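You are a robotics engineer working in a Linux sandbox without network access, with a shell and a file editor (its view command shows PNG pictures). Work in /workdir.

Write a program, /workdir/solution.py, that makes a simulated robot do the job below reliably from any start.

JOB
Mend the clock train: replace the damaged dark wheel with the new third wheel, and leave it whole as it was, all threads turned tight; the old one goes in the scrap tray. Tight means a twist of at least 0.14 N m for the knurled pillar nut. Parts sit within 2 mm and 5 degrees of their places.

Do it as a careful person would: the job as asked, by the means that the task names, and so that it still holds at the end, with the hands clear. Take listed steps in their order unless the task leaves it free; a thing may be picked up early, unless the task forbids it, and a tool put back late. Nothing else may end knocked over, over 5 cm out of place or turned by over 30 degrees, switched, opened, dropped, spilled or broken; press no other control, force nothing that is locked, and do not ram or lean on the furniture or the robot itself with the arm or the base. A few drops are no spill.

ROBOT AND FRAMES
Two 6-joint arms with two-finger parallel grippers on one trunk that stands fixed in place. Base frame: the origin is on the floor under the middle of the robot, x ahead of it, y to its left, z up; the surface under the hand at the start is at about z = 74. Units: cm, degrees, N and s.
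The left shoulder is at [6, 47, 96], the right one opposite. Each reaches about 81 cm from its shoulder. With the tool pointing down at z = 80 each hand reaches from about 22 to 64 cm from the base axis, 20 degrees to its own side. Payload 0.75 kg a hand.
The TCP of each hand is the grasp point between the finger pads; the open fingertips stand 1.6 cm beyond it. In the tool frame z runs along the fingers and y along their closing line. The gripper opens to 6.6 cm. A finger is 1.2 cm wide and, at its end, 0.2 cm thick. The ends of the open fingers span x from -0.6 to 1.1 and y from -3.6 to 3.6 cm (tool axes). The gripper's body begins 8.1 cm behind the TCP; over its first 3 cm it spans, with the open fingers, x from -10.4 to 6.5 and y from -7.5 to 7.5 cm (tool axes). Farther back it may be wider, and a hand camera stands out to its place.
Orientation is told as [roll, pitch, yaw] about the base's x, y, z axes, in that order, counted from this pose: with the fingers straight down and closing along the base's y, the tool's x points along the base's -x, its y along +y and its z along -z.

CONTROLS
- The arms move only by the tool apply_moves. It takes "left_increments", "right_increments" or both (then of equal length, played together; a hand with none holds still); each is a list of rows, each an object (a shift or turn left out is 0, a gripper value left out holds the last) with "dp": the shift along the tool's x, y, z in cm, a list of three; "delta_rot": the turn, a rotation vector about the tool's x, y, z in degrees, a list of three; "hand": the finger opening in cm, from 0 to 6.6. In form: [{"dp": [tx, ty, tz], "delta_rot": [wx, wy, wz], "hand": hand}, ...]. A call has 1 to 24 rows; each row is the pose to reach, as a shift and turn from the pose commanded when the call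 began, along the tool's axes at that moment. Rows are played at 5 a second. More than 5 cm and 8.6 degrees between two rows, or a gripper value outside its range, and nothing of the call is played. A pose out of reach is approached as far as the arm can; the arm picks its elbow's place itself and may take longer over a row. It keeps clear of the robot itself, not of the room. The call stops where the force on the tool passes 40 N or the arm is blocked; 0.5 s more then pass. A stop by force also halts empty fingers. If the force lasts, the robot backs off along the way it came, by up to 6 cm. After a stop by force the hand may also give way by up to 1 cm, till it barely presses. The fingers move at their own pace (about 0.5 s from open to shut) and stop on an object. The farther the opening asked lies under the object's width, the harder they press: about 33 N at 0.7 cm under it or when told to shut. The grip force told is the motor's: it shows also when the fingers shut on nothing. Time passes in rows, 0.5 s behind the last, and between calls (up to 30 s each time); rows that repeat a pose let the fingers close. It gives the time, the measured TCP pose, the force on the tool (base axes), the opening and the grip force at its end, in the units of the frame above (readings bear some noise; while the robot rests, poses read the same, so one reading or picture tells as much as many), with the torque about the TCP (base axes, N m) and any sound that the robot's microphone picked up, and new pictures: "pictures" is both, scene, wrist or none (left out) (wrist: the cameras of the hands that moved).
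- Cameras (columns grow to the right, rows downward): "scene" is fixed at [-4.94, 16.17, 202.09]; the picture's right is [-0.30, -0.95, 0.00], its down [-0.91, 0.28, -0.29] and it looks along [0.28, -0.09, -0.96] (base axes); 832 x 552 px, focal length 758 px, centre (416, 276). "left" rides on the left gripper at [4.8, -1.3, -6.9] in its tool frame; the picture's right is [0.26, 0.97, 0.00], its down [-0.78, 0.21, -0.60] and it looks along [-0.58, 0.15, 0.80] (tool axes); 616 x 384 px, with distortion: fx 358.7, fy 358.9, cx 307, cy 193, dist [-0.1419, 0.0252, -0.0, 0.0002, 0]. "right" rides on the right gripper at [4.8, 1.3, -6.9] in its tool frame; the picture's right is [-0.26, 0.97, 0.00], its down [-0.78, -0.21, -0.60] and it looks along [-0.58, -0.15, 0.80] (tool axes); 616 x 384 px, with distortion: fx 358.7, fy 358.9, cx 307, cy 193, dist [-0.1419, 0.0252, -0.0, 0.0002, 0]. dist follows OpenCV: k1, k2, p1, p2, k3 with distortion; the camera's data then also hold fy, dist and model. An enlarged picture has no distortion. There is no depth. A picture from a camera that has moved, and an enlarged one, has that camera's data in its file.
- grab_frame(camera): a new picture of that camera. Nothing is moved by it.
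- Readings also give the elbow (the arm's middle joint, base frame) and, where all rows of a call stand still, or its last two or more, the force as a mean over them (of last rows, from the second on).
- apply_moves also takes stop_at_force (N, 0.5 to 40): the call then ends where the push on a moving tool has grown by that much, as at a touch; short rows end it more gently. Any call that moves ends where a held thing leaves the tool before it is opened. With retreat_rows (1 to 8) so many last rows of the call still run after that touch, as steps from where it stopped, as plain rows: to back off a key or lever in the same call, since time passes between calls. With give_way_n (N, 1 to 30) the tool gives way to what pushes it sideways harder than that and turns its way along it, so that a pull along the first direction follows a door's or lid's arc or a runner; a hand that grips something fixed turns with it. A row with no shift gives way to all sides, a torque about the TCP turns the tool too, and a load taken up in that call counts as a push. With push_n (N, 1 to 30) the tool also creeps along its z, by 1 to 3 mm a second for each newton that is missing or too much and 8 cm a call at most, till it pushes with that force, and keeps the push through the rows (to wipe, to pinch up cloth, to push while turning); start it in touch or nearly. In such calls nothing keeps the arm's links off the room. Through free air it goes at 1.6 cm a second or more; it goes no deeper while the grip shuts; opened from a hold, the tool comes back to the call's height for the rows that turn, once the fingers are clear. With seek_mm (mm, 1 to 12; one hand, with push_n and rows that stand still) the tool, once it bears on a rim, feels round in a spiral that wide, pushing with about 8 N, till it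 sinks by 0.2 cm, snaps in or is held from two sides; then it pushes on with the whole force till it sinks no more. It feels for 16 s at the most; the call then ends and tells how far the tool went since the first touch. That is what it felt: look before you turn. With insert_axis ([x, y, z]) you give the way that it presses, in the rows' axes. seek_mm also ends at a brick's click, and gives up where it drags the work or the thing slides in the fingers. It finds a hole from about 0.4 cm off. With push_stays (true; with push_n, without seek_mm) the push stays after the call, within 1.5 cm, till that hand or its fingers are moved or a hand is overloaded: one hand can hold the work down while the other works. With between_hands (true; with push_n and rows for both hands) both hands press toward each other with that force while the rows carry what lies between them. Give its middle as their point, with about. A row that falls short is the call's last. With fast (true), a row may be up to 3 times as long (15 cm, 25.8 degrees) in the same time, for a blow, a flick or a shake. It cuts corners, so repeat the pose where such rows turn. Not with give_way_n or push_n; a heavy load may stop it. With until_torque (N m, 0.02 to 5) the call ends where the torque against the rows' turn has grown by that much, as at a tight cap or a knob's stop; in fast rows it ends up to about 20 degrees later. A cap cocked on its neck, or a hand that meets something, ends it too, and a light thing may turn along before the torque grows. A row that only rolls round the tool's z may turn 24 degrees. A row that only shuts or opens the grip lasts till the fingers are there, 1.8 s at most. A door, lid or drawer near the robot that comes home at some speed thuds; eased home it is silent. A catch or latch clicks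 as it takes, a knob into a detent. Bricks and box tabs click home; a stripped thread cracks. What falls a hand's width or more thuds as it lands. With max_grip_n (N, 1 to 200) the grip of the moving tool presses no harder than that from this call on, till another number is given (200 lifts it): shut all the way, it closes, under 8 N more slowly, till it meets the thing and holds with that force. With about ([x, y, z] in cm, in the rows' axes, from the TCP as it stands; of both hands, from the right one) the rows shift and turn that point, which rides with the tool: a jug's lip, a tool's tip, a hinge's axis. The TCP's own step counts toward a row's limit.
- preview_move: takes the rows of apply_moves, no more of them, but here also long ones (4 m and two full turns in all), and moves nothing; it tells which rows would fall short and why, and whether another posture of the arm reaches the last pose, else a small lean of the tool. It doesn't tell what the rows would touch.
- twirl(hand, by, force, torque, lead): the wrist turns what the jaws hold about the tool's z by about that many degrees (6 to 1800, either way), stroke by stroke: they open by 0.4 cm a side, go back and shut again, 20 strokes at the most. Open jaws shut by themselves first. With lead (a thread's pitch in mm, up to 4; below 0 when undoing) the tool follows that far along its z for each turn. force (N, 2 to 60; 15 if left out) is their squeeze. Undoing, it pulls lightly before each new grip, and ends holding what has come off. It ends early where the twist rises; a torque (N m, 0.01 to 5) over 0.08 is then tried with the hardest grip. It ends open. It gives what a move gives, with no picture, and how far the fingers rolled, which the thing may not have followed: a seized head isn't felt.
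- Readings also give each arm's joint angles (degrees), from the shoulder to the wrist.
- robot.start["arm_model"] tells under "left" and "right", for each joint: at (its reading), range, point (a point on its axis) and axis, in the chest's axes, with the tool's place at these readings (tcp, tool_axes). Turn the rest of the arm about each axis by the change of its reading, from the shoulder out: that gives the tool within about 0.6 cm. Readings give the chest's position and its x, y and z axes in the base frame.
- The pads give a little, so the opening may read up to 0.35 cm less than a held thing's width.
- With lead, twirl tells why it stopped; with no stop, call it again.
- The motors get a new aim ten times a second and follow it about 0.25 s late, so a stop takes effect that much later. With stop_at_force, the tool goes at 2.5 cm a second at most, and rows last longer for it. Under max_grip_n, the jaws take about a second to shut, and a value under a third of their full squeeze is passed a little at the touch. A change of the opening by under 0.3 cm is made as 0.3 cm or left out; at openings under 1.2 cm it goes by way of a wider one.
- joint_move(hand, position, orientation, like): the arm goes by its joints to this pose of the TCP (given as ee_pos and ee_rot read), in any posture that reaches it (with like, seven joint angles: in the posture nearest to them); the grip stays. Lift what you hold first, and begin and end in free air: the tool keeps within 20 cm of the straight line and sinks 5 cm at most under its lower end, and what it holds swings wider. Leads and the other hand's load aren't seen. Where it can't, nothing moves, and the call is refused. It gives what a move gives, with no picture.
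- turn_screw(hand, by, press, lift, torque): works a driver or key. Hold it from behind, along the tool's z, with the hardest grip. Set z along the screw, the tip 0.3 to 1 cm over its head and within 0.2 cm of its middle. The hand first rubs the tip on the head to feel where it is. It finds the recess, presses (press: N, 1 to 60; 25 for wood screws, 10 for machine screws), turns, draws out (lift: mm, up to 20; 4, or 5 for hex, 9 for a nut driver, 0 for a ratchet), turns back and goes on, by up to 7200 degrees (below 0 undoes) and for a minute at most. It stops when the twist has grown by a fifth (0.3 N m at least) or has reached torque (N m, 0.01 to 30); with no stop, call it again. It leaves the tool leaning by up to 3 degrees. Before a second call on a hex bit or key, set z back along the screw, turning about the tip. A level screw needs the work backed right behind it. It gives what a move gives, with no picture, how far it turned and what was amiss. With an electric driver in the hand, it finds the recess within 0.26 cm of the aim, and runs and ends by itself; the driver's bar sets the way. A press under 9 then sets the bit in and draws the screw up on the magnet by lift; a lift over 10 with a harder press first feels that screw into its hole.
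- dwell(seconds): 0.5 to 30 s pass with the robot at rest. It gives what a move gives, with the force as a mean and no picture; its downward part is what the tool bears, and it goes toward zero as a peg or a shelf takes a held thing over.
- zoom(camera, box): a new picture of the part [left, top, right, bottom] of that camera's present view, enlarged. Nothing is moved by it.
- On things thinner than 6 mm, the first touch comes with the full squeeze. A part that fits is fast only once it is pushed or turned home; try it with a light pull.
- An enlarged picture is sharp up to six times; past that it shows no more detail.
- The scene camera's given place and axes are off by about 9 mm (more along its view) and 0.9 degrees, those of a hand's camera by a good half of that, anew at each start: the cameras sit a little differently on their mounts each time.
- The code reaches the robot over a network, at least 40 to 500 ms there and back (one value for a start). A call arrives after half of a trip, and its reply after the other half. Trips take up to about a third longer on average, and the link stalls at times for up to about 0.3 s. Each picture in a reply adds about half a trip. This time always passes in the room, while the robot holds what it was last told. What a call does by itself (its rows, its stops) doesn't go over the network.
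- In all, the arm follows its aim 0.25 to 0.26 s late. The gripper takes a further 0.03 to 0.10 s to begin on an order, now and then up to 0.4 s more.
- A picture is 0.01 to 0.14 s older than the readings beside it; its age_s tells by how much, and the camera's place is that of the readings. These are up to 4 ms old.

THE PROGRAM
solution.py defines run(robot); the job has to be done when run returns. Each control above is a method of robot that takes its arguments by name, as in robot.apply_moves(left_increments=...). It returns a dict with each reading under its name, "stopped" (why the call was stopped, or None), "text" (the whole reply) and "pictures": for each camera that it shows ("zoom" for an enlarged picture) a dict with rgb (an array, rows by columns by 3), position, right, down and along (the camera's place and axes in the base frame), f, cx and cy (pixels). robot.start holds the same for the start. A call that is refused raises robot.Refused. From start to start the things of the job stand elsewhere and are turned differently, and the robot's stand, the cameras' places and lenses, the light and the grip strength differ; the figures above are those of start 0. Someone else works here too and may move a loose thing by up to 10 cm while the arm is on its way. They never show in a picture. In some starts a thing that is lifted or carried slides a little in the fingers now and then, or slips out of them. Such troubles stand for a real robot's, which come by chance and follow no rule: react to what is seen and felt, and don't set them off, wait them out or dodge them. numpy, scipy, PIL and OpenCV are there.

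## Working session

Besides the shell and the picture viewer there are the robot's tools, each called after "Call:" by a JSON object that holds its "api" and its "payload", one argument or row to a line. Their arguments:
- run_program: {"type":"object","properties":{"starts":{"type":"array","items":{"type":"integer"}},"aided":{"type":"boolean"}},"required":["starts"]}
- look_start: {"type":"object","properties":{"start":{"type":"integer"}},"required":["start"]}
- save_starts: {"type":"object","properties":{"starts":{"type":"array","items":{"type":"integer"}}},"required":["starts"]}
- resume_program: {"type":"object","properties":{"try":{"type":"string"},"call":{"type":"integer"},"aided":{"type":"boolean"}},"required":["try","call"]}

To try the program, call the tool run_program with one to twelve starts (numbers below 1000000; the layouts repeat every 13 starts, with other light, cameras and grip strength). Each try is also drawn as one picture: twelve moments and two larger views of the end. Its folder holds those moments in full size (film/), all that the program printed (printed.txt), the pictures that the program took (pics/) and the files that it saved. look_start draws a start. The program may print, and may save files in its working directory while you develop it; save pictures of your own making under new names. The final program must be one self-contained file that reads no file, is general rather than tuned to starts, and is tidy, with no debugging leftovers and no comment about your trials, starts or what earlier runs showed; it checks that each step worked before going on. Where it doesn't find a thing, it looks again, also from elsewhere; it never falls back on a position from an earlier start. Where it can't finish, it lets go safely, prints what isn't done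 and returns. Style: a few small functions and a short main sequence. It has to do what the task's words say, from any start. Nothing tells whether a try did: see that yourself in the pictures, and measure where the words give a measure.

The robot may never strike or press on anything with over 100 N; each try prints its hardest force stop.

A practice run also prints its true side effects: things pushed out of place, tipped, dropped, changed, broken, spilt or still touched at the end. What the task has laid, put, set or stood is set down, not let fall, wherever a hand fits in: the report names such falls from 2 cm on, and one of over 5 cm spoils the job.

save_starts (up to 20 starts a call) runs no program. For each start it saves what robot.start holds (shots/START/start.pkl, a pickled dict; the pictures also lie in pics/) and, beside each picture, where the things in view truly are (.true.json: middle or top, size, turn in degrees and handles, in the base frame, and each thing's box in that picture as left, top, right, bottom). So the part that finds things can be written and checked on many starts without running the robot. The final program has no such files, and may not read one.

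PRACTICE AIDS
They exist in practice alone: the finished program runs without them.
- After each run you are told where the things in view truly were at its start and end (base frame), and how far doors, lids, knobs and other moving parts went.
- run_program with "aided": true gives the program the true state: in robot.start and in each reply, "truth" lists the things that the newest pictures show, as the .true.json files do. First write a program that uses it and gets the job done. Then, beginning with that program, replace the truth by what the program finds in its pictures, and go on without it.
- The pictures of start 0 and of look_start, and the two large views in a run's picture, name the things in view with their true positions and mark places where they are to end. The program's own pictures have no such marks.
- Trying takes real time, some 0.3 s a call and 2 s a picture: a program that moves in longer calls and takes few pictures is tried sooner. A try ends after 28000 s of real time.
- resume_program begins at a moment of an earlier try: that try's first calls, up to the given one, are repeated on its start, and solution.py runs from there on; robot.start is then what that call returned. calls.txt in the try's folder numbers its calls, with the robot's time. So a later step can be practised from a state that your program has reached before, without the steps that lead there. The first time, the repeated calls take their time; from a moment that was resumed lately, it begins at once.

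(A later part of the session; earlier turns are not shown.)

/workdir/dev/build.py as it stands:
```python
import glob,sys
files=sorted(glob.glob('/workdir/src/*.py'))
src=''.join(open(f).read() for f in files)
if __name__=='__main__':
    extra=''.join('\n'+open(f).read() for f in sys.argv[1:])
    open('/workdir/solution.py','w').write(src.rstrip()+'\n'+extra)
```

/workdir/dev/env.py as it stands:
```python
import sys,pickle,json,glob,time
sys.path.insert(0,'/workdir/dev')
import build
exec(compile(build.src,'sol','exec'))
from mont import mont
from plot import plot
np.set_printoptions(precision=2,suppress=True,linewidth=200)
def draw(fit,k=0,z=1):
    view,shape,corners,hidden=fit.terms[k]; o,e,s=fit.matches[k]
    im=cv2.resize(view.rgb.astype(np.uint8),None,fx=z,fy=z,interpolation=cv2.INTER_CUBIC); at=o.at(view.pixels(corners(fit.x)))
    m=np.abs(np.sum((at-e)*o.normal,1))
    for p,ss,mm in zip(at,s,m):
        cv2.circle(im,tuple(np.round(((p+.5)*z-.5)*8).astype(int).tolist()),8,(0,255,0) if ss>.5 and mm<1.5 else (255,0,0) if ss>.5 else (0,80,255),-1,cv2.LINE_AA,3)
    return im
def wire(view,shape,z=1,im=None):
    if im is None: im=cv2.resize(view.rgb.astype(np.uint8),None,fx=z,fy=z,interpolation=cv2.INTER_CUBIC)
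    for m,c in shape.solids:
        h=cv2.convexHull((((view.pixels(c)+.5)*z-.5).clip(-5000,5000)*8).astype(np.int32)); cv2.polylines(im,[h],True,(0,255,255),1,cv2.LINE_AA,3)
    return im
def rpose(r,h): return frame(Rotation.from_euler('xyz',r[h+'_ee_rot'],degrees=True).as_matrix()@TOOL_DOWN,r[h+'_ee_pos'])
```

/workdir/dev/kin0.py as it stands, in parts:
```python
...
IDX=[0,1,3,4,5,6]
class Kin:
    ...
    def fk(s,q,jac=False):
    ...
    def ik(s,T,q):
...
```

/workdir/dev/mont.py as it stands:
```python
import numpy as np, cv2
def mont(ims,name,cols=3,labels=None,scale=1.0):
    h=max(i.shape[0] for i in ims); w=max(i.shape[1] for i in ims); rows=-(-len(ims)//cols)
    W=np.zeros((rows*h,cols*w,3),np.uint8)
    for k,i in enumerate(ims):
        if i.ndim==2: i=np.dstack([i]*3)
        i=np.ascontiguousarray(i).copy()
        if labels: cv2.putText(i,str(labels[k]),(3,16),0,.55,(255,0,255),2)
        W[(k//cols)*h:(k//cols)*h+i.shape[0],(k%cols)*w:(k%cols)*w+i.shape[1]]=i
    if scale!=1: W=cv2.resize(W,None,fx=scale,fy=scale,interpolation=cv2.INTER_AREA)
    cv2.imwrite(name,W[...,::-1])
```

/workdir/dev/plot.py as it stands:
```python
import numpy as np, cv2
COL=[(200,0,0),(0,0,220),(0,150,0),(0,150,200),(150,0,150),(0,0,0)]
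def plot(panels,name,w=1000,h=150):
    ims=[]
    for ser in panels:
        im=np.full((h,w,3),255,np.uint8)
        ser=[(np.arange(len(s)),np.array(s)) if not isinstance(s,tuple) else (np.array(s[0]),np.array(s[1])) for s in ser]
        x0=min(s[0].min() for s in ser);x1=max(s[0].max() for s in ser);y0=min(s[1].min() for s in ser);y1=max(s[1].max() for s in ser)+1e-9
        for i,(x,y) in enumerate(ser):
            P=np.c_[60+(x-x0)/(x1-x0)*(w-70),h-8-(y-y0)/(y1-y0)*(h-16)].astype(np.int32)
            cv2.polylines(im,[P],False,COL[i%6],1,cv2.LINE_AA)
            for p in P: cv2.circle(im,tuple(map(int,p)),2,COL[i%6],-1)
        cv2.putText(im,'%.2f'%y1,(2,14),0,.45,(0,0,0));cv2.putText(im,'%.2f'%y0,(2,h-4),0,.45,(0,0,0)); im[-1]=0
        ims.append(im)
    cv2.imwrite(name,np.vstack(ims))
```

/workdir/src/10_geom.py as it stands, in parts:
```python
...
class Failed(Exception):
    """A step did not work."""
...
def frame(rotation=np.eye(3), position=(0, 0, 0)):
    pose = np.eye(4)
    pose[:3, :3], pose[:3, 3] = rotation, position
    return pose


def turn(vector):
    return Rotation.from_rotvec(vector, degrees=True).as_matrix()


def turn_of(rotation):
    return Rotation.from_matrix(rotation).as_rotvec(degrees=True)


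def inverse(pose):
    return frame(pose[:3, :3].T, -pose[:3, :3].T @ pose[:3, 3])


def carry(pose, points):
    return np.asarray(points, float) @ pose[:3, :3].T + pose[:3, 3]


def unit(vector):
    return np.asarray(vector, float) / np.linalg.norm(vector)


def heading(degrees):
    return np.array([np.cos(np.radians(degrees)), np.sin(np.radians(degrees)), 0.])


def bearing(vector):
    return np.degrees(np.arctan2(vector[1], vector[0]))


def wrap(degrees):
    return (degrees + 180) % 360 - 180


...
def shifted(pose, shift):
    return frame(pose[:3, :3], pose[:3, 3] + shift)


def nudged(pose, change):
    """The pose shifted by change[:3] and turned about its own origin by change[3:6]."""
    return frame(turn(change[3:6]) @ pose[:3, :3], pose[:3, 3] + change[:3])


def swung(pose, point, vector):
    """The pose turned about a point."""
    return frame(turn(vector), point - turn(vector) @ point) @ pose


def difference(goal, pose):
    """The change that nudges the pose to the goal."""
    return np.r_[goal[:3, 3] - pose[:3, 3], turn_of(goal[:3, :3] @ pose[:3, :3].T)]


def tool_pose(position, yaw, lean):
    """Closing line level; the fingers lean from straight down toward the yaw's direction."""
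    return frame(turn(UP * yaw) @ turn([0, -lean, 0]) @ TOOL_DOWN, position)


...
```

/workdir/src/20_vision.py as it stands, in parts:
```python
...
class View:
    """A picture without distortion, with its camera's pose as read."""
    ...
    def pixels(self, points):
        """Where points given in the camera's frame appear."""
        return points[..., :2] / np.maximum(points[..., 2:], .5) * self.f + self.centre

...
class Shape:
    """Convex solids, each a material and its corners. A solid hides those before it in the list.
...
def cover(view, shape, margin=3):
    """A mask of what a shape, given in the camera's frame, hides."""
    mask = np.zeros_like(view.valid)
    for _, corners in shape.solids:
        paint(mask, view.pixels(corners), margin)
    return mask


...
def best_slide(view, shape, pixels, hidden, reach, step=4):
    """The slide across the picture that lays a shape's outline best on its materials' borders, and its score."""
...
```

View /workdir/pics/a.png

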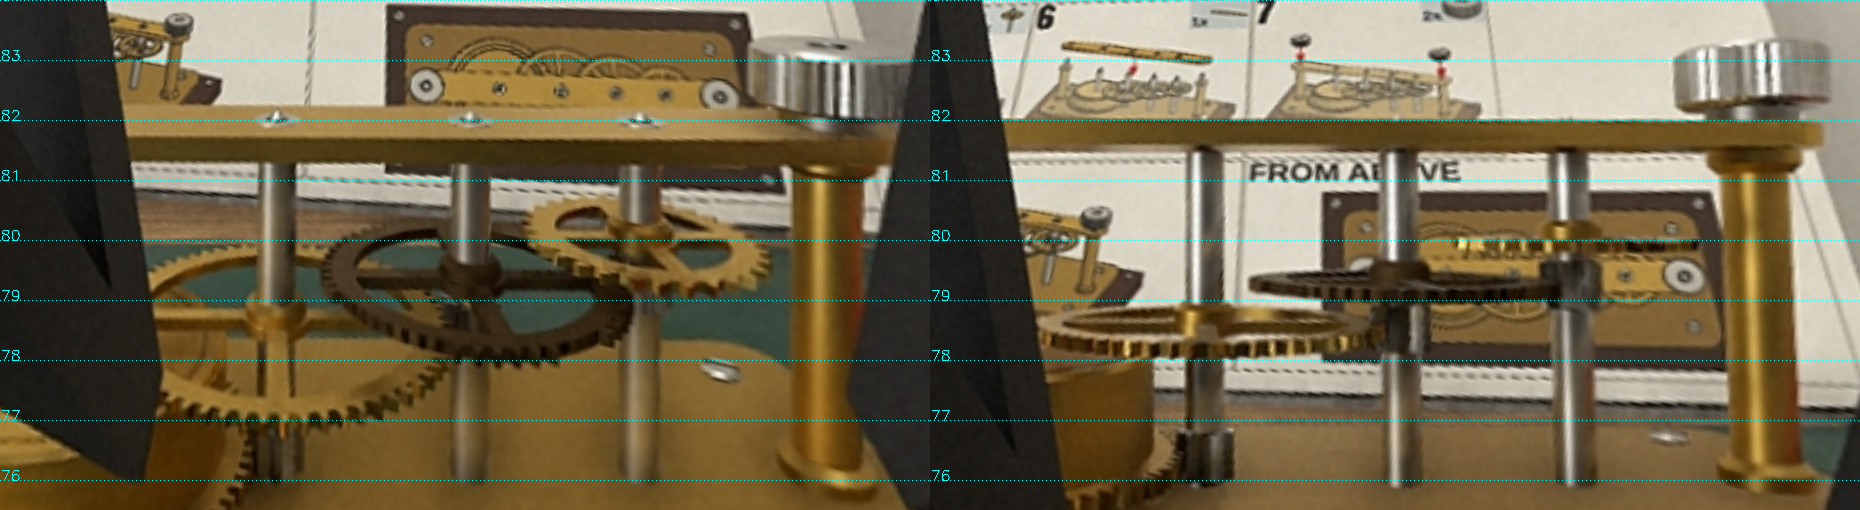

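```bash
cd /workdir
cat > dev/kin1.py <<'EOF'
exec(open('/workdir/dev/env.py').read())
from kin0 import *
P=pickle.load(open('runs/005_start5/pics.pkl','rb')); C=pickle.load(open('dev/cams5.pkl','rb'))
k=Kin(pickle.load(open('shots/5/start.pkl','rb')),'right')
M=frame(turn([0,0,-90]),[38.5,-6,0])
C0=nudged(inverse(rpose(P[12]['rep'],'right'))@View(P[12]).pose,np.array([-.19,.29,.31,-.3,0,0]))
Q=[k.ik(rpose(P[i]['rep'],'right'),np.array(P[i]['rep']['right_joint angles'])[IDX]) for i in range(9)]
def err(x): return np.array([difference(M@C[i]@inverse(nudged(C0,x[6:12])),shifted(k.fk(Q[i]+x[:6]),x[12:15])) for i in range(9)])
for s in (.001,1):
    r=least_squares(lambda x:np.r_[(err(x)/[.05,.05,.05,.2,.2,.2]).ravel(),x/np.array([3]*6+[.1]*3+[.4]*3+[s]*3)],np.zeros(15))
    print(r.x); print(err(r.x))
EOF
python3 dev/kin1.py
```

```text
[-0.98  0.27 -0.5   2.06  1.47  1.45  0.23 -0.03  0.03 -0.22  0.46  0.16  0.    0.    0.  ]
[[-0.02  0.04  0.01 -0.13  0.01  0.04]
 [-0.02  0.03  0.03 -0.01 -0.01  0.06]
 [ 0.    0.02 -0.02 -0.02 -0.09  0.04]
 [ 0.01 -0.01 -0.02  0.05  0.15  0.02]
 [ 0.05 -0.04  0.01  0.02 -0.07 -0.  ]
 [-0.    0.   -0.02 -0.12  0.05  0.06]
 [ 0.03  0.01 -0.06 -0.15  0.06  0.04]
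 [ 0.02 -0.03  0.02  0.05  0.23  0.12]
 [-0.   -0.04  0.05  0.42 -0.02 -0.09]]
[-0.54  0.27 -0.47  2.08  1.47  1.9   0.24  0.    0.03 -0.2   0.45  0.13  0.33 -0.25  0.01]
[[-0.02 -0.01  0.01  0.05 -0.01 -0.02]
 [-0.02  0.01  0.03  0.03 -0.02  0.05]
 [-0.02  0.01 -0.02  0.01 -0.09  0.02]
 [-0.02 -0.01 -0.01 -0.03  0.04  0.  ]
 [ 0.03 -0.01  0.01  0.03 -0.07 -0.01]
 [ 0.01  0.   -0.02 -0.08  0.03  0.05]
 [ 0.02  0.03 -0.06 -0.12  0.03  0.03]
 [ 0.04 -0.02  0.02  0.02  0.23  0.11]
 [-0.01  0.    0.05  0.24 -0.01 -0.14]]
```

```bash
cd /workdir
cat > src/30_shapes.py <<'EOF'

# ---------------------------------------------------------------- what the things look like
# The movement's frame: x along the train from the barrel to the escape wheel, z up from the table top.
# A loose part's frame has its origin in the middle of its underside (a wheel's: at its lower pivot's end).

TABLE = 74.0
PLATE_TOP, WHEEL_SEAT, BRIDGE_SEAT, NUT_SEAT = 2.2, 1.6, 7.6, 8.0
PILLARS = (-8.7, 8.7)
ARBORS = {'barrel': -4.2, 'centre': -.476, 'third': 2.747, 'escape': 5.58}
DISCS = {'barrel': (3.1, .7, 2.5), 'centre': (2.6, 2.8, 3.05), 'third': (2.2, 3.5, 3.75), 'escape': (1.65, 4.2, 4.45)}
CORNERS = [(a, b) for a in (-1, 1) for b in (-1, 1)]
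FINGERTIP = np.array([.25, 0, 1.6])


def cylinder(radius, low, high, x=0., y=0., sides=24):
    around = np.linspace(0, 2 * np.pi, sides, endpoint=False)
    ring = np.c_[x + radius * np.cos(around), y + radius * np.sin(around)]
    return np.vstack([np.c_[ring, np.full(sides, z)] for z in (low, high)])


def slab(half_x, half_y, rounding, low, high):
    return np.vstack([cylinder(rounding, low, high, a * (half_x - rounding), b * (half_y - rounding))
                      for a, b in CORNERS])


def fingers_shape(gap):
    """The last 3 cm of both fingers, in the tool's frame; what lies behind only hides."""
    solids = []
    for side in (-1, 1):
        tip = [(x, y, 1.6) for x in (-.25, .75) for y in (0, .15)]
        rear = [(-1.07, .17, -1.4), (1.3, .17, -1.4), (-1.07, 1.33, -1.4), (1.42, 1.33, -1.4)]
        root = [(x, y, z) for x in (-1.3, 1.6) for y in (0, 1.7) for z in (-1.1, -2.5)]
        root += [(x, y, -4.5) for x in (-2.3, 2.2) for y in (0, 3)]
        for material, corners in (('black', tip + rear), (None, root)):
            solids.append((material, (np.array(corners) + [0, gap / 2, 0]) * [1, side, 1]))
    return Shape(solids)


def bridge_shape():
    jewels = [('steel', cylinder(.38, .4, .41, x)) for x in ARBORS.values()]
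    return Shape([('brass', slab(9.7, 1, .99, 0, .4))] + jewels)


def nut_shape():
    return Shape([(None, cylinder(.65, 0, .3)), ('steel', cylinder(1.08, .3, 1.25))])


def movement_shape(fitted):
    """The movement with those of 'third', 'escape', 'bridge' and the nuts (named by their x) that are fitted."""
    solids = [('wood', slab(11.2, 5.48, .15, 0, 1))]
    solids += [('steel', cylinder(.36, 1.15, 1.16, a * 10.4, b * 4.7)) for a, b in CORNERS]
    solids += [('brass', slab(10, 4.2, 1, 1.8, PLATE_TOP))]
    solids += [('steel', cylinder(.36, PLATE_TOP, PLATE_TOP + .01, a * 8.6, b * 3)) for a, b in CORNERS]
    for name in [name for name in ARBORS if name in fitted | {'barrel', 'centre'}]:
        radius, low, high = DISCS[name]
        solids += [(None, cylinder(radius, WHEEL_SEAT + low, WHEEL_SEAT + high, ARBORS[name])),
                   (None, cylinder(.35, PLATE_TOP, 8.2, ARBORS[name]))]
    solids += [(None, cylinder(.7, PLATE_TOP, 8.6, x)) for x in PILLARS]
    if 'bridge' in fitted:
        solids += bridge_shape().moved(frame(position=UP * BRIDGE_SEAT)).solids
    return Shape(solids + [(None, cylinder(1.15, NUT_SEAT, 9.8, x)) for x in PILLARS if x in fitted])

EOF
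cat > src/40_hand.py <<'EOF'

# ---------------------------------------------------------------- the arms

MOVING_JOINTS = [0, 1, 3, 4, 5, 6]


class Chain:
    """An arm's kinematics, from the model that the robot gives."""

    def __init__(self, start, side):
        model = start['arm_model'][side]
        chest = frame(np.array(start['chest axes']).T, start['chest position'])
        self.at, self.limits = (np.array(model[key], float)[MOVING_JOINTS] for key in ('at', 'range'))
        self.points = carry(chest, model['point'])[MOVING_JOINTS]
        self.axes = np.array([unit(chest[:3, :3] @ model['axis'][j]) for j in MOVING_JOINTS])
        self.tool = chest @ frame(Rotation.from_matrix(np.array(model['tool_axes']).T).as_matrix(), model['tcp'])
        self.shoulder = self.points[1]
        self.arm_length = sum(np.linalg.norm(self.points[b] - self.points[a]) for a, b in ((1, 2), (2, 4)))
        self.hand_length = np.linalg.norm(self.tool[:3, 3] - self.points[4])

    def forward(self, joints):
        """The tool's pose, and its change (as nudged takes it) for a degree of each joint."""
        pose, points, axes = np.eye(4), [], []
        for point, axis, rotation in zip(self.points, self.axes, turn(self.axes * (joints - self.at)[:, None])):
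            points.append(carry(pose, point))
            axes.append(pose[:3, :3] @ axis)
            pose = pose @ frame(rotation, point - rotation @ point)
        pose = pose @ self.tool
        return pose, np.c_[np.radians(np.cross(axes, pose[:3, 3] - points)), axes].T

    def slack(self, pose):
        """How much farther the arm could stretch toward the wrist's place."""
        return self.arm_length - np.linalg.norm(pose[:3, 3] - self.hand_length * pose[:3, 2] - self.shoulder)

    def solve(self, goal, joints):
        """Joint angles near the given ones that reach the goal, or None."""
        if self.slack(goal) < .02:
            return None
        joints = np.array(joints, float)
        for _ in range(60):
            pose, slopes = self.forward(joints)
            miss = difference(goal, pose)
            if np.abs(miss).max() < 1e-3:
                joints[5] = wrap(joints[5])
                inside = np.all((joints > self.limits[:, 0] + 3) & (joints < self.limits[:, 1] - 3))
                return joints if inside else None
            step = np.linalg.solve(slopes.T @ slopes + 1e-7 * np.eye(6), slopes.T @ miss)
            joints += step * min(1, 25 / np.abs(step).max())
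            joints[2] = max(joints[2], 3)
        return None


class Hand:
    """One arm with its gripper and camera.

    The readings are off, so their error is learnt from pictures of the movement: joint offsets, a shift
    of the base, and a rest that holds only near the last picture. The joints stick, so each is aimed beyond
    its goal by the lag that it has shown in that direction.
    """
    ERROR_SPREAD = np.r_[1.5, 1.5, 1.5, 3, 3, 3, .7, .7, .4, .07, .07, .07, .25, .25, .25]

    def __init__(self, robot, side):
        self.robot, self.side = robot, side
        self.chain = Chain(robot.start, side)
        self.error, self.error_doubt = np.zeros(15), np.diag(self.ERROR_SPREAD ** 2)
        self.lag = np.array([[-.3, -1.9, -.9, -.5, -.15, -.3], [.3, -.5, -.05, .5, .15, .3]])
        self.take(robot.start)
        self.aim = None
        self.last_sight = self.reading
        self.mount = inverse(self.reading) @ View(robot.start['pictures'][side]).pose
        self.load = None

    def take(self, reply):
        value = {key[len(self.side) + 1:]: item for key, item in reply.items() if key.startswith(self.side + '_')}
        self.reply = reply
        self.reading = frame(Rotation.from_euler('xyz', value['ee_rot'], degrees=True).as_matrix() @ TOOL_DOWN,
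                             value['ee_pos'])
        self.gap, self.squeeze = value['finger_gap'], value['grasp_force']
        self.force, self.torque = np.array(value['wrist_force']), np.array(value['ft_torque'])
        joints = np.array(value['joint angles'])[MOVING_JOINTS]
        finer = self.chain.solve(self.reading, joints)
        self.joints = joints if finer is None or np.abs(finer - joints).max() > 1 else finer

    def error_map(self, joints):
        return np.c_[self.chain.forward(joints)[1], np.eye(6)[:, :3], np.eye(6)]

    @property
    def pose(self):
        """Where the tool truly is."""
        return nudged(self.reading, self.error_map(self.joints) @ self.error)

    @property
    def camera(self):
        return self.pose @ self.mount

    def joints_for(self, goal, near=None):
        """The joint readings at which the tool is truly at the goal, or None."""
        joints = self.joints if near is None else near
        for _ in range(3):
            if joints is not None:
                joints = self.chain.solve(nudged(goal, -self.error_map(joints) @ self.error), joints)
        return joints

    def doubt_here(self):
        """Lets the local part of the error fade with the way gone since the last picture."""
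        gone = difference(self.reading, self.last_sight)
        keep = np.r_[np.ones(9), np.full(6, .9 * np.exp(-np.linalg.norm(gone / [8, 8, 8, 30, 30, 30])))]
        self.error = self.error * keep
        self.error_doubt = self.error_doubt * np.outer(keep, keep) + np.diag((1 - keep ** 2) * self.ERROR_SPREAD ** 2)
        self.last_sight = self.reading
        slopes = self.error_map(self.joints)
        return slopes @ self.error_doubt @ slopes.T

    def learn(self, change, doubt):
        """Takes in that the tool was seen at nudged(self.pose, change)."""
        slopes = self.error_map(self.joints)
        gain = self.error_doubt @ slopes.T @ np.linalg.inv(slopes @ self.error_doubt @ slopes.T + doubt)
        self.error = self.error + gain @ change
        self.error_doubt = self.error_doubt - gain @ slopes @ self.error_doubt

    def jump(self, pose):
        """Goes to a pose as read, which makes the commanded pose known."""
        angles = Rotation.from_matrix(pose[:3, :3] @ TOOL_DOWN).as_euler('xyz', degrees=True)
        self.take(self.robot.joint_move(hand=self.side, position=pose[:3, 3].tolist(), orientation=angles.tolist()))
        self.aim = self.chain.solve(pose, self.joints)

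    def play(self, aims, gap=None, **options):
        """Commands a row for each set of joint angles; tells whether all were played."""
        for first in range(0, len(aims), 24):
            back, rows = inverse(self.chain.forward(self.aim)[0]), []
            for aim in aims[first:first + 24]:
                step = back @ self.chain.forward(aim)[0]
                rows.append({'dp': step[:3, 3].tolist(), 'delta_rot': turn_of(step[:3, :3]).tolist()})
                if gap is not None:
                    rows[-1]['hand'] = float(gap)
            self.take(self.robot.apply_moves(**{self.side + '_increments': rows}, **options))
            if self.reply['stopped']:
                self.aim = self.joints + self.lag.mean(0)
                return False
            self.aim = aim
        return True

    def aim_at(self, joints, before):
        """What to command to get from one set of joint angles to another."""
        return joints + self.lag.mean(0) + np.clip((joints - before) / .03, -1, 1) * (self.lag[1] - self.lag[0]) / 2

    def note_lag(self, before):
        """Learns the lag of each joint that has just moved, or has failed to."""
        lag, moved = self.aim - self.joints, self.joints - before
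        for j in range(6):
            way = int(lag[j] > self.lag[:, j].mean())
            beyond = (lag[j] - self.lag[way, j]) * (2 * way - 1)
            if moved[j] * (2 * way - 1) > .12 or beyond > 0:
                change = np.clip(.6 * (lag[j] - self.lag[way, j]), -.3, .3)
                self.lag[way, j] += change
                self.lag[1 - way, j] += .4 * change
            self.lag[1, j] = max(self.lag[1, j], self.lag[0, j] + .1)

    def follow(self, path, speed=2.5, free=True, **options):
        """Goes through a list of joint angles, by speed cm a row."""
        aims, before = [], self.joints
        for joints in path:
            span = np.abs(joints - before).max()
            probes = [self.chain.forward(q)[0] for q in np.linspace(before, joints, int(span / 10) + 2)]
            steps = np.array([difference(b, a) for a, b in zip(probes, probes[1:])])
            size = np.maximum(np.linalg.norm(steps[:, :3], axis=1) / speed,
                              np.linalg.norm(steps[:, 3:], axis=1) / min(5.5, 4 * speed))
            count = max(1, int(np.ceil(size.max() * len(size))))
            aims += [self.aim_at(q, q - joints + before) for q in np.linspace(before, joints, count + 1)[1:]]
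            before = joints
        before = self.joints
        done = self.play(aims + aims[-1:], **options)
        if done and free:
            self.note_lag(before)
        return done

    def line(self, goal, **options):
        """Goes straight to a true pose."""
        start, path = self.pose, [self.joints]
        way = difference(goal, start)
        count = int(max(np.linalg.norm(way[:3]) / 2, np.linalg.norm(way[3:]) / 8)) + 1
        for share in np.arange(1, count + 1) / count:
            path.append(self.joints_for(nudged(start, way * share), path[-1]))
            if path[-1] is None:
                raise Failed('a place is out of reach')
        return self.follow(path[1:], **options)

    def settle(self, goal, point=FINGERTIP, across=.03, height=.1, tries=10, free=True):
        """Brings a point of the tool to its place in the goal pose; the wrist takes up what the arm cannot."""
        target = carry(goal, point)
        for attempt in range(tries):
            pose = self.pose
            miss = np.r_[target - carry(pose, point), difference(goal, pose)[3:]]
            if np.linalg.norm(miss[:2]) < across and abs(miss[2]) < height and np.linalg.norm(miss[3:]) < 1.5:
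                return True
            slopes = self.chain.forward(self.joints)[1]
            slopes[:3] += np.radians(np.cross(slopes[3:].T, pose[:3, :3] @ point)).T
            step = self.best_step(slopes, miss, np.array([across / 3, across / 3, height, .7, .7, .7]))
            before = self.joints
            if not self.play([self.aim_at(before + step, before)] * 2):
                return False
            if free:
                self.note_lag(before)
        return False

    @staticmethod
    def best_step(slopes, miss, tolerance):
        """The joint step that best cancels a miss, leaving out the joints that would have too little to do."""
        least, used = np.array([.15, .15, .25, 0, 0, .3]), np.ones(6, bool)
        while True:
            step = np.zeros(6)
            step[used] = np.linalg.lstsq(slopes[:, used] / tolerance[:, None], miss / tolerance, rcond=None)[0]
            idle = used & (np.abs(step) < least)
            if not idle.any():
                return step
            used[np.argmax(np.where(idle, 1 - np.abs(step) / (least + 1e-9), -1))] = False

    def grip(self, gap, force=200):
        self.play([self.aim] * 3, gap, max_grip_n=force)

    def picture(self):
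        return View(self.robot.grab_frame(camera=self.side)['pictures'][self.side])

    def hidden(self, view):
        """What the fingers and their load hide of a picture of this hand."""
        shape = fingers_shape(self.gap) + self.load if self.load else fingers_shape(self.gap)
        return cover(view, shape.moved(inverse(self.mount)), 4)

    def find_mount(self, views):
        """Finds how the camera sits, from the open fingers in its pictures."""
        shape, given = fingers_shape(self.gap), self.mount
        trials = []
        for depth in np.arange(-1.5, 1.6, .3):
            mount = shifted(given, given[:3, 2] * depth)
            points = carry(inverse(mount), shape.points)
            for view in views:
                slide, score = best_slide(view, shape, view.pixels(points), None, 64)
                trials.append((score, given[:3, 2] * depth - given[:3, :2] @ slide / view.f * points[0, 2]))
        terms = [(view, shape, lambda x: carry(inverse(nudged(given, x)), shape.points), None) for view in views]
        fits = [Fit(terms, [.6] * 3 + [.35] * 3, np.r_[shift, 0, 0, 0], (16, 10, 5, 3, 3))
                for _, shift in sorted(trials, key=lambda trial: -trial[0])[:4]]
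        best = max(fits, key=lambda fit: fit.support)
        if best.support > .6:
            self.mount = nudged(given, best.x)
        return best.support > .6

    def sight(self, view, shape):
        """Corrects the tool's place from a picture of a shape that stands in the room."""
        spread = np.sqrt(np.diag(self.doubt_here())) + [.08, .08, .08, .3, .3, .3]
        pose, hidden = self.pose, self.hidden(view)

        def corners(x):
            return carry(inverse(nudged(pose, x) @ self.mount), shape.points)

        fit = Fit([(view, shape, corners, hidden)], spread, reaches=(8, 5, 3, 3))
        if fit.support < .5 or spread[3:].max() > 1.5:
            slide, _ = best_slide(view, shape, view.pixels(corners(np.zeros(6))), hidden, 48)
            swing = self.camera[:3, :2] @ np.degrees([slide[1], -slide[0]]) / view.f
            start = difference(swung(pose, self.camera[:3, 3], swing), pose)
            wide = Fit(fit.terms, spread + [.3, .3, .3, 1, 1, 1], start, (20, 12, 8, 5, 3, 3))
            fit = max(fit, wide, key=lambda each: each.count)
        self.fit = fit
        if fit.support < .35 or fit.count < 40:
            return False
        self.learn(fit.x, fit.doubt + np.diag([.01, .01, .01, .03, .03, .03]) ** 2)
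        return True

EOF
cat > dev/t_common.py <<'EOF'
import pickle, time
np.set_printoptions(precision=2, suppress=True, linewidth=200)
def truth_of(r, name): return [t for t in r.get('truth', []) if t['name'] == name]
def true_movement(robot):
    b = truth_of(robot.start, 'train bridge')[0]
    return frame(turn(UP * b['yaw']), b['centre'][:2] + [74])
def save(name, im): cv2.imwrite(name + '.png', np.asarray(im).astype(np.uint8)[..., ::-1])
def draw(fit,k=0):
    view,shape,corners,hidden=fit.terms[k]; o,e,s=fit.matches[k]
    im=view.rgb.astype(np.uint8).copy(); at=o.at(view.pixels(corners(fit.x)))
    m=np.abs(np.sum((at-e)*o.normal,1))
    for p,ss,mm in zip(at,s,m):
        cv2.circle(im,tuple(np.round(p*8).astype(int).tolist()),8,(0,255,0) if ss>.5 and mm<1.5 else (255,0,0) if ss>.5 else (0,80,255),-1,cv2.LINE_AA,3)
    return im
KEEP=[]
def keep(tag, h, view, **k):
    KEEP.append(dict(tag=tag, side=h.side, rgb=view.rgb.astype(np.uint8), valid=view.valid, f=view.f, centre=view.centre, vpose=view.pose, pose=h.pose, mount=h.mount, gap=h.gap, **k))
    pickle.dump(KEEP, open('keep.pkl','wb'))
def look(h, M, fitted, tag='look'):
    v = h.picture(); ok = h.sight(v, movement_shape(fitted).moved(M))
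    print(tag, ok, 'x', h.fit.x, 'sup %.2f n %d' % (h.fit.support, h.fit.count), 'sd', np.sqrt(np.diag(h.fit.doubt)))
    keep(tag, h, v); return v
def state(h, tag=''):
    print(tag, 't', h.reply['time'], 'tip', carry(h.pose, FINGERTIP), 'gap', h.gap, h.squeeze, 'F', h.force, 'T', h.torque, 'lag', h.aim - h.joints, h.reply['stopped'] or '', [l for l in h.reply['text'].split('\n') if not l.startswith(('left', 'right', 'chest', 'time'))] or '')
def at_tip(p, yaw, lean, point=FINGERTIP):
    T = tool_pose(p, yaw, lean); return shifted(T, -T[:3, :3] @ point)
ALL = {'third', 'escape', 'bridge', *PILLARS}
def begin(robot, side='right'):
    M = true_movement(robot); h = Hand(robot, side)
    v0 = View(robot.start['pictures'][side])
    h.jump(h.reading)
    c = M[:3, 3]; az = bearing(c - h.chain.shoulder)
    T = tool_pose(c - heading(az) * 6 + UP * 20, az - 20, 0)
    while h.joints_for(T) is None: T = shifted(T, -heading(az))
    h.follow([h.joints_for(T)])
    v1 = h.picture()
    print('mount', h.find_mount([v0, v1]), h.mount[:3, 3])
    look(h, M, ALL)
    return M, h
EOF
cat > dev/t1.py <<'EOF'
def run(robot):
    t0=time.time()
    M, h = begin(robot)
    rng = np.random.default_rng(0)
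    for x, lean in ((8.7, 0), (2.7, 20), (-8.7, 35)):
        p = carry(M, [x, 0, 12]); az = bearing(p - h.chain.shoulder)
        G = at_tip(p, az, lean); h.follow([h.joints_for(G)]); look(h, M, ALL)
        for k in range(5):
            G2 = shifted(G, rng.normal(0, .15, 3) if k else 0); out = []
            for i in range(12):
                if h.settle(G2, tries=1): break
                out.append(np.round(100 * (carry(h.pose, FINGERTIP) - carry(G2, FINGERTIP))).astype(int).tolist())
            print(out, difference(G2, h.pose)[3:])
            if k % 2 == 0: look(h, M, ALL)
        print(h.lag)
    print(h.error, time.time()-t0)
EOF
python3 dev/build.py dev/t_common.py dev/t1.py
```

```text
(no output)
```

Call:
{"api": "run_program", "payload": {
  "starts": [2],
  "aided": true
}}

```text
start 2: the program ran to its end; ended at 170 s after 178 calls; force stops 0; side effects: none; picture: runs/006_start2/film.png
truly, at the start (base frame, cm): spring barrel middle [54.2, -7.3, 78.9], turned -135.0 degrees; centre wheel middle [51.6, -9.9, 78.9], turned -135.0 degrees; third wheel middle [50.6, 18.2, 75.7], turned 56.0 degrees; escape wheel middle [47.3, -14.2, 78.9], turned -135.0 degrees; train bridge middle [51.3, -10.3, 81.8], turned -135.0 degrees; knurled pillar nut middle [57.4, -4.1, 82.7], turned -135.0 degrees; knurled pillar nut middle [45.1, -16.4, 82.7], turned -135.0 degrees; damaged dark wheel middle [49.3, -12.2, 78.9], turned -135.0 degrees; scrap top [34.6, -22.6, 74.4], turned -135.0 degrees; scrap tray middle [34.6, -22.6, 75.2], turned -135.0 degrees; wheel block middle [55.6, 10.5, 75.0], turned -129.0 degrees; leaflet middle [72.5, -24.0, 87.3], turned -151.0 degrees
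truly, at the end (base frame, cm): spring barrel middle [54.2, -7.3, 78.9], turned -135.0 degrees; centre wheel middle [51.6, -9.9, 78.9], turned -135.0 degrees; third wheel middle [50.6, 18.2, 75.7], turned 56.0 degrees; escape wheel middle [47.3, -14.2, 78.9], turned -135.0 degrees; train bridge middle [51.3, -10.3, 81.8], turned -135.0 degrees; knurled pillar nut middle [57.4, -4.1, 82.7], turned -135.0 degrees; knurled pillar nut middle [45.1, -16.4, 82.7], turned -135.0 degrees; damaged dark wheel middle [49.3, -12.2, 78.9], turned -135.0 degrees; scrap top [34.6, -22.6, 74.4], turned -135.0 degrees; wheel block middle [55.6, 10.5, 75.0], turned -129.0 degrees; leaflet middle [72.5, -24.0, 87.3], turned -151.0 degrees; scrap tray middle [34.6, -22.6, 75.2], turned -135.0 degrees; sweep hand middle [70.0, 26.9, 76.1], turned -135.0 degrees; long clock hand middle [74.1, 30.5, 76.0], turned -135.0 degrees; glazed clock bezel middle [89.4, 23.0, 74.7], turned -135.0 degrees; hands board middle [76.9, 33.4, 75.0], turned -135.0 degrees
, [-7, -9, -3], [7, 3, 3], [-19, 5, 0], [7, -6, 4], [-18, -5, -2], [7, 4, 7]] [ 0.11  0.34 -0.1 ]
look True x [-0.   -0.01  0.02  0.02 -0.01 -0.03] sup 0.78 n 302 sd [0.03 0.02 0.04 0.11 0.12 0.1 ]
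[[15, 6, 8], [-8, 6, 3], [20, 16, 15], [-6, -1, 4], [0, 4, 8], [-1, 1, 8]] [-0.43 -0.2   0.26]
[[5, -9, 8], [7, 10, 18], [1, 10, 15], [3, -12, 10], [10, 9, 16], [6, 4, 13], [7, 2, 14], [7, 1, 13], [-17, -12, 6], [7, -1, 8], [-14, 7, 5], [11, -4, 9]] [ 0.16  0.54 -0.12]
look True x [ 0.03  0.01 -0.   -0.   -0.12 -0.06] sup 0.80 n 309 sd [0.02 0.02 0.03 0.11 0.12 0.1 ]
[[-5, -2, -14], [-2, -1, -13], [1, -4, -11], [-4, 7, -9], [1, -13, -12], [-5, 4, -8], [-3, 5, -6], [5, -10, -9], [10, 5, -2], [3, 3, -1], [-13, -12, -9], [0, -1, -1]] [ 0.05 -0.09  0.18]
[[-14, -1, -13], [4, -7, -8], [6, 11, -5], [14, -5, -4], [7, 5, -2], [6, 5, -2], [1, -3, -3], [1, -2, 3]] [0.04 0.2  0.15]
look True x [-0.04 -0.02 -0.03 -0.02  0.02  0.05] sup 0.79 n 302 sd [0.02 0.02 0.03 0.11 0.12 0.1 ]
[[-0.44 -2.26 -0.87 -0.24 -0.56 -0.55]
 [ 0.19 -0.7   0.29  0.18 -0.04  0.2 ]]
look False x [ 0.   -0.06  0.01 -0.05  0.15  0.1 ] sup 0.93 n 13 sd [0.11 0.1  0.13 0.5  0.43 0.53]
[[19, 2, 0], [3, 7, -8], [5, -6, -10], [4, 4, -10], [-5, 1, 14], [0, -17, -23], [-15, -10, -27], [18, -1, 4], [-2, 2, -4]] [-0.17  0.03  0.15]
look False x [-0.   -0.03  0.03 -0.05  0.07  0.07] sup 0.86 n 6 sd [0.14 0.12 0.15 0.59 0.47 0.57]
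[[-10, -6, 3], [16, -1, 20], [-18, -13, 1], [-3, -17, 5], [1, -5, 15], [16, -9, -13], [-19, -5, -30], [20, 1, 19], [-14, -2, 4], [3, -1, 15], [0, -7, 10], [-2, 6, 8]] [-0.71 -0.26  0.36]
[[3, 14, -1], [-13, -8, -5], [-4, 1, 7], [1, 3, 12], [2, -10, 10], [10, 9, 24], [5, 4, 3], [-10, -4, -6], [5, -8, 3], [5, 2, 12], [2, 6, 14], [1, 0, 11]] [-0.21 -0.16  0.13]
look False x [ 0.02 -0.03  0.04 -0.01  0.06  0.1 ] sup 1.00 n 7 sd [0.14 0.15 0.15 0.56 0.51 0.55]
[[-2, 7, -22], [14, -2, 7], [-7, -1, 0], [5, 9, 12], [-4, -8, 8], [-3, 8, 13], [-5, -2, -14], [10, -4, 9], [-16, 9, 6], [4, 1, 15], [3, 18, 9], [8, -17, -3]] [0.57 0.24 0.07]
[[6, 5, 8], [-4, 0, 1], [13, 0, 13], [-20, -1, -5], [24, 0, 28], [-8, -9, 4], [5, 11, 19], [12, -1, 15], [-15, -1, 0], [4, 1, 13], [-6, -7, 1], [-1, -3, 5]] [ 0.56  0.25 -0.15]
look False x [ 0.03 -0.04  0.03 -0.02  0.08  0.09] sup 0.86 n 6 sd [0.15 0.15 0.15 0.58 0.49 0.56]
[[-0.42 -2.27 -1.31 -0.16 -0.46 -0.55]
 [ 0.15 -0.47  0.05  0.3   0.02  0.43]]
[-1.21 -0.21  0.46  2.18 -1.16  4.99 -0.55  0.24  0.07  0.   -0.   -0.   -0.   -0.02 -0.02] 256.47019147872925
```

```bash
cd /workdir; cat runs/006_start2/printed.txt | tr -d ',' | head -24
```

```text
mount True [ 5.53  0.95 -7.92]
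look True x [-0.18  0.19 -0.01  2.21  0.77 -6.26] sup 0.78 n 352 sd [0.05 0.05 0.04 0.16 0.15 0.1 ]
look True x [-0.03 -0.14  0.04 -0.1  -0.27 -0.18] sup 0.85 n 494 sd [0.03 0.02 0.02 0.11 0.12 0.06]
[[-7 12 -4] [4 -4 -3] [-17 16 -2] [-4 -7 7] [-9 28 6] [-6 -11 4] [-4 9 8] [-4 6 8] [-5 5 8] [5 -10 4] [-6 17 7] [-18 -11 9]] [ 0.52 -0.19 -0.08]
look True x [-0.03  0.02  0.02  0.08 -0.02 -0.04] sup 0.85 n 506 sd [0.03 0.02 0.02 0.1  0.11 0.06]
[[-7 4 1] [4 1 3] [-6 16 2] [-17 -10 3] [-6 -10 4] [-2 20 3] [-19 -9 6] [13 8 11] [-32 -2 11] [6 2 9] [-22 7 11] [4 1 11]] [0.09 0.3  0.05]
[[-8 -5 -14] [-14 -4 5] [-1 -4 9] [4 18 10] [-10 29 12] [-10 -10 12] [2 28 14] [-7 3 -17] [-1 -6 -15] [1 27 16] [8 0 5] [-12 6 9]] [-0.15 -0.47  0.25]
look True x [ 0.01 -0.01  0.01 -0.05 -0.05 -0.01] sup 0.84 n 494 sd [0.03 0.02 0.02 0.1  0.11 0.06]
[[19 13 11] [12 25 8] [-10 -11 9] [12 22 8] [1 10 11] [-10 -1 13] [12 9 7] [0 0 6]] [-0.17 -0.22  0.25]
[[17 3 0] [1 -7 6] [-6 8 1] [4 -2 11] [-11 7 11] [9 12 9] [9 8 9] [2 0 2]] [ 0.11 -0.09 -0.04]
look True x [-0.03 -0.01  0.01  0.01 -0.03  0.04] sup 0.84 n 496 sd [0.02 0.02 0.02 0.1  0.11 0.06]
[[-0.37 -2.08 -0.79 -0.3  -0.22 -0.35]
 [ 0.25 -0.69  0.17  0.22  0.36  0.28]]
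look True x [ 0.08 -0.05 -0.   -0.03 -0.3  -0.31] sup 0.79 n 320 sd [0.02 0.02 0.03 0.1  0.12 0.1 ]
[[-26 -14 -14] [1 -7 -3] [-3 8 0] [-3 -14 -5] [4 10 3] [-11 -3 -4] [-7 -9 -3] [7 3 3] [-19 5 0] [7 -6 4] [-18 -5 -2] [7 4 7]] [ 0.11  0.34 -0.1 ]
look True x [-0.   -0.01  0.02  0.02 -0.01 -0.03] sup 0.78 n 302 sd [0.03 0.02 0.04 0.11 0.12 0.1 ]
[[15 6 8] [-8 6 3] [20 16 15] [-6 -1 4] [0 4 8] [-1 1 8]] [-0.43 -0.2   0.26]
[[5 -9 8] [7 10 18] [1 10 15] [3 -12 10] [10 9 16] [6 4 13] [7 2 14] [7 1 13] [-17 -12 6] [7 -1 8] [-14 7 5] [11 -4 9]] [ 0.16  0.54 -0.12]
look True x [ 0.03  0.01 -0.   -0.   -0.12 -0.06] sup 0.80 n 309 sd [0.02 0.02 0.03 0.11 0.12 0.1 ]
[[-5 -2 -14] [-2 -1 -13] [1 -4 -11] [-4 7 -9] [1 -13 -12] [-5 4 -8] [-3 5 -6] [5 -10 -9] [10 5 -2] [3 3 -1] [-13 -12 -9] [0 -1 -1]] [ 0.05 -0.09  0.18]
[[-14 -1 -13] [4 -7 -8] [6 11 -5] [14 -5 -4] [7 5 -2] [6 5 -2] [1 -3 -3] [1 -2 3]] [0.04 0.2  0.15]
look True x [-0.04 -0.02 -0.03 -0.02  0.02  0.05] sup 0.79 n 302 sd [0.02 0.02 0.03 0.11 0.12 0.1 ]
[[-0.44 -2.26 -0.87 -0.24 -0.56 -0.55]
 [ 0.19 -0.7   0.29  0.18 -0.04  0.2 ]]
```

```bash
cd /workdir
cat > dev/t2.py <<'EOF'
def run(robot):
    M = true_movement(robot); h = Hand(robot, 'right'); h.jump(h.reading)
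    p = carry(M, [2.7, 0, 16]); az = bearing(p - h.chain.shoulder)
    q0 = h.joints_for(at_tip(p, az, 20)); h.follow([q0])
    rng = np.random.default_rng(0); L = []
    def rec(tag): L.append((tag, h.aim.copy(), h.joints.copy(), h.reply['time'], h.reading[:3,3].copy()))
    rec('start'); a0 = q0 + h.lag.mean(0); w = np.array([.35,.8,.5,.4,.3,.4])
    for rep in range(8):
        s = 1 if rep < 4 else -1
        back = a0 - s * (2*w + .6)
        h.play([(h.aim+back)/2, back, back, (back+a0)/2, a0, a0]); rec('uni')
    for rep in range(2):
        h.play([h.aim]); rec('hold')
    for s in (-1, 1):
        back = a0 - s * (2*w + .6)
        h.play([(h.aim+back)/2, back, back, (back+a0)/2, a0, a0]); rec('uni')
        for i in range(16):
            h.play([h.aim + s*.06]); rec('ramp')
        for i in range(8):
            h.play([h.aim + s*.2]); rec('ramp2')
    for rep in range(6):
        off = rng.normal(0,.3,6)
        h.play([a0 + off + (-1)**k * (w+.5)*(1-k/10) for k in range(11)]); rec('dither')
    pickle.dump(L, open('L.pkl','wb'))
EOF
python3 dev/build.py dev/t_common.py dev/t2.py
```

```text
(no output)
```

Call:
{"api": "run_program", "payload": {
  "starts": [2,5],
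  "aided": true
}}

```text
start 2: the program ran to its end; ended at 78 s after 68 calls; force stops 0; side effects: none; picture: runs/007_start2/film.png
truly, at the start (base frame, cm): spring barrel middle [54.2, -7.3, 78.9], turned -135.0 degrees; centre wheel middle [51.6, -9.9, 78.9], turned -135.0 degrees; third wheel middle [50.6, 18.2, 75.7], turned 56.0 degrees; escape wheel middle [47.3, -14.2, 78.9], turned -135.0 degrees; train bridge middle [51.3, -10.3, 81.8], turned -135.0 degrees; knurled pillar nut middle [57.4, -4.1, 82.7], turned -135.0 degrees; knurled pillar nut middle [45.1, -16.4, 82.7], turned -135.0 degrees; damaged dark wheel middle [49.3, -12.2, 78.9], turned -135.0 degrees; scrap top [34.6, -22.6, 74.4], turned -135.0 degrees; scrap tray middle [34.6, -22.6, 75.2], turned -135.0 degrees; wheel block middle [55.6, 10.5, 75.0], turned -129.0 degrees; leaflet middle [72.5, -24.0, 87.3], turned -151.0 degrees
truly, at the end (base frame, cm): spring barrel middle [54.2, -7.3, 78.9], turned -135.0 degrees; centre wheel middle [51.6, -9.9, 78.9], turned -135.0 degrees; third wheel middle [50.6, 18.2, 75.7], turned 56.0 degrees; escape wheel middle [47.3, -14.2, 78.9], turned -135.0 degrees; train bridge middle [51.3, -10.3, 81.8], turned -135.0 degrees; knurled pillar nut middle [57.4, -4.1, 82.7], turned -135.0 degrees; knurled pillar nut middle [45.1, -16.4, 82.7], turned -135.0 degrees; damaged dark wheel middle [49.3, -12.2, 78.9], turned -135.0 degrees; scrap top [34.6, -22.6, 74.4], turned -135.0 degrees; scrap tray middle [34.6, -22.6, 75.2], turned -135.0 degrees; leaflet middle [72.5, -24.0, 87.3], turned -151.0 degrees; wheel block middle [55.6, 10.5, 75.0], turned -129.0 degrees

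start 5: the program ran to its end; ended at 91 s after 68 calls; force stops 0; side effects: none; picture: runs/007_start5/film.png
truly, at the start (base frame, cm): spring barrel middle [38.5, -1.8, 78.9], turned -90.0 degrees; centre wheel middle [38.5, -5.5, 78.9], turned -90.0 degrees; third wheel middle [33.7, 23.4, 75.7], turned 78.0 degrees; escape wheel middle [38.5, -11.6, 78.9], turned -90.0 degrees; train bridge middle [38.5, -6.0, 81.8], turned -90.0 degrees; knurled pillar nut middle [38.5, 2.7, 82.7], turned -90.0 degrees; knurled pillar nut middle [38.5, -14.7, 82.7], turned -90.0 degrees; damaged dark wheel middle [38.5, -8.8, 78.9], turned -90.0 degrees; scrap top [35.5, -26.5, 74.4], turned -90.0 degrees; wheel block middle [36.0, 13.0, 75.0], turned -90.0 degrees; scrap tray middle [35.5, -26.5, 75.2], turned -90.0 degrees; sweep hand middle [25.5, 33.5, 76.1], turned -90.0 degrees; long clock hand middle [25.9, 39.0, 76.0], turned -90.0 degrees; leaflet middle [65.5, -8.2, 87.3], turned -99.0 degrees; hands board middle [25.7, 43.0, 75.0], turned -90.0 degrees; short clock hand middle [25.0, 44.5, 76.0], turned -90.0 degrees
truly, at the end (base frame, cm): spring barrel middle [38.5, -1.8, 78.9], turned -90.0 degrees; centre wheel middle [38.5, -5.5, 78.9], turned -90.0 degrees; third wheel middle [33.7, 23.4, 75.7], turned 78.0 degrees; escape wheel middle [38.5, -11.6, 78.9], turned -90.0 degrees; train bridge middle [38.5, -6.0, 81.8], turned -90.0 degrees; knurled pillar nut middle [38.5, 2.7, 82.7], turned -90.0 degrees; knurled pillar nut middle [38.5, -14.7, 82.7], turned -90.0 degrees; damaged dark wheel middle [38.5, -8.8, 78.9], turned -90.0 degrees; scrap top [35.5, -26.5, 74.4], turned -90.0 degrees; scrap tray middle [35.5, -26.5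, 75.2], turned -90.0 degrees; wheel block middle [36.0, 13.0, 75.0], turned -90.0 degrees; leaflet middle [65.5, -8.2, 87.3], turned -99.0 degrees; sweep hand middle [25.5, 33.5, 76.1], turned -90.0 degrees; long clock hand middle [25.9, 39.0, 76.0], turned -90.0 degrees; hands board middle [25.7, 43.0, 75.0], turned -90.0 degrees; short clock hand middle [25.0, 44.5, 76.0], turned -90.0 degrees
```

```bash
cd /workdir; cat > dev/an2.py <<'EOF'
exec(open('/workdir/dev/env.py').read())
pan=[[] for j in range(6)]
for d in sorted(glob.glob('runs/00[78]_*/L.pkl')):
    L=pickle.load(open(d,'rb')); A=np.array([l[1] for l in L]); Q=np.array([l[2] for l in L])
    for j in range(6): pan[j].append((A-Q)[:,j])
plot(pan,'pics/j.png')
EOF
python3 dev/an2.py; ls runs
```

```text
002_start1
003_start1
004_start5
005_start5
006_start2
007_start2
007_start5
```

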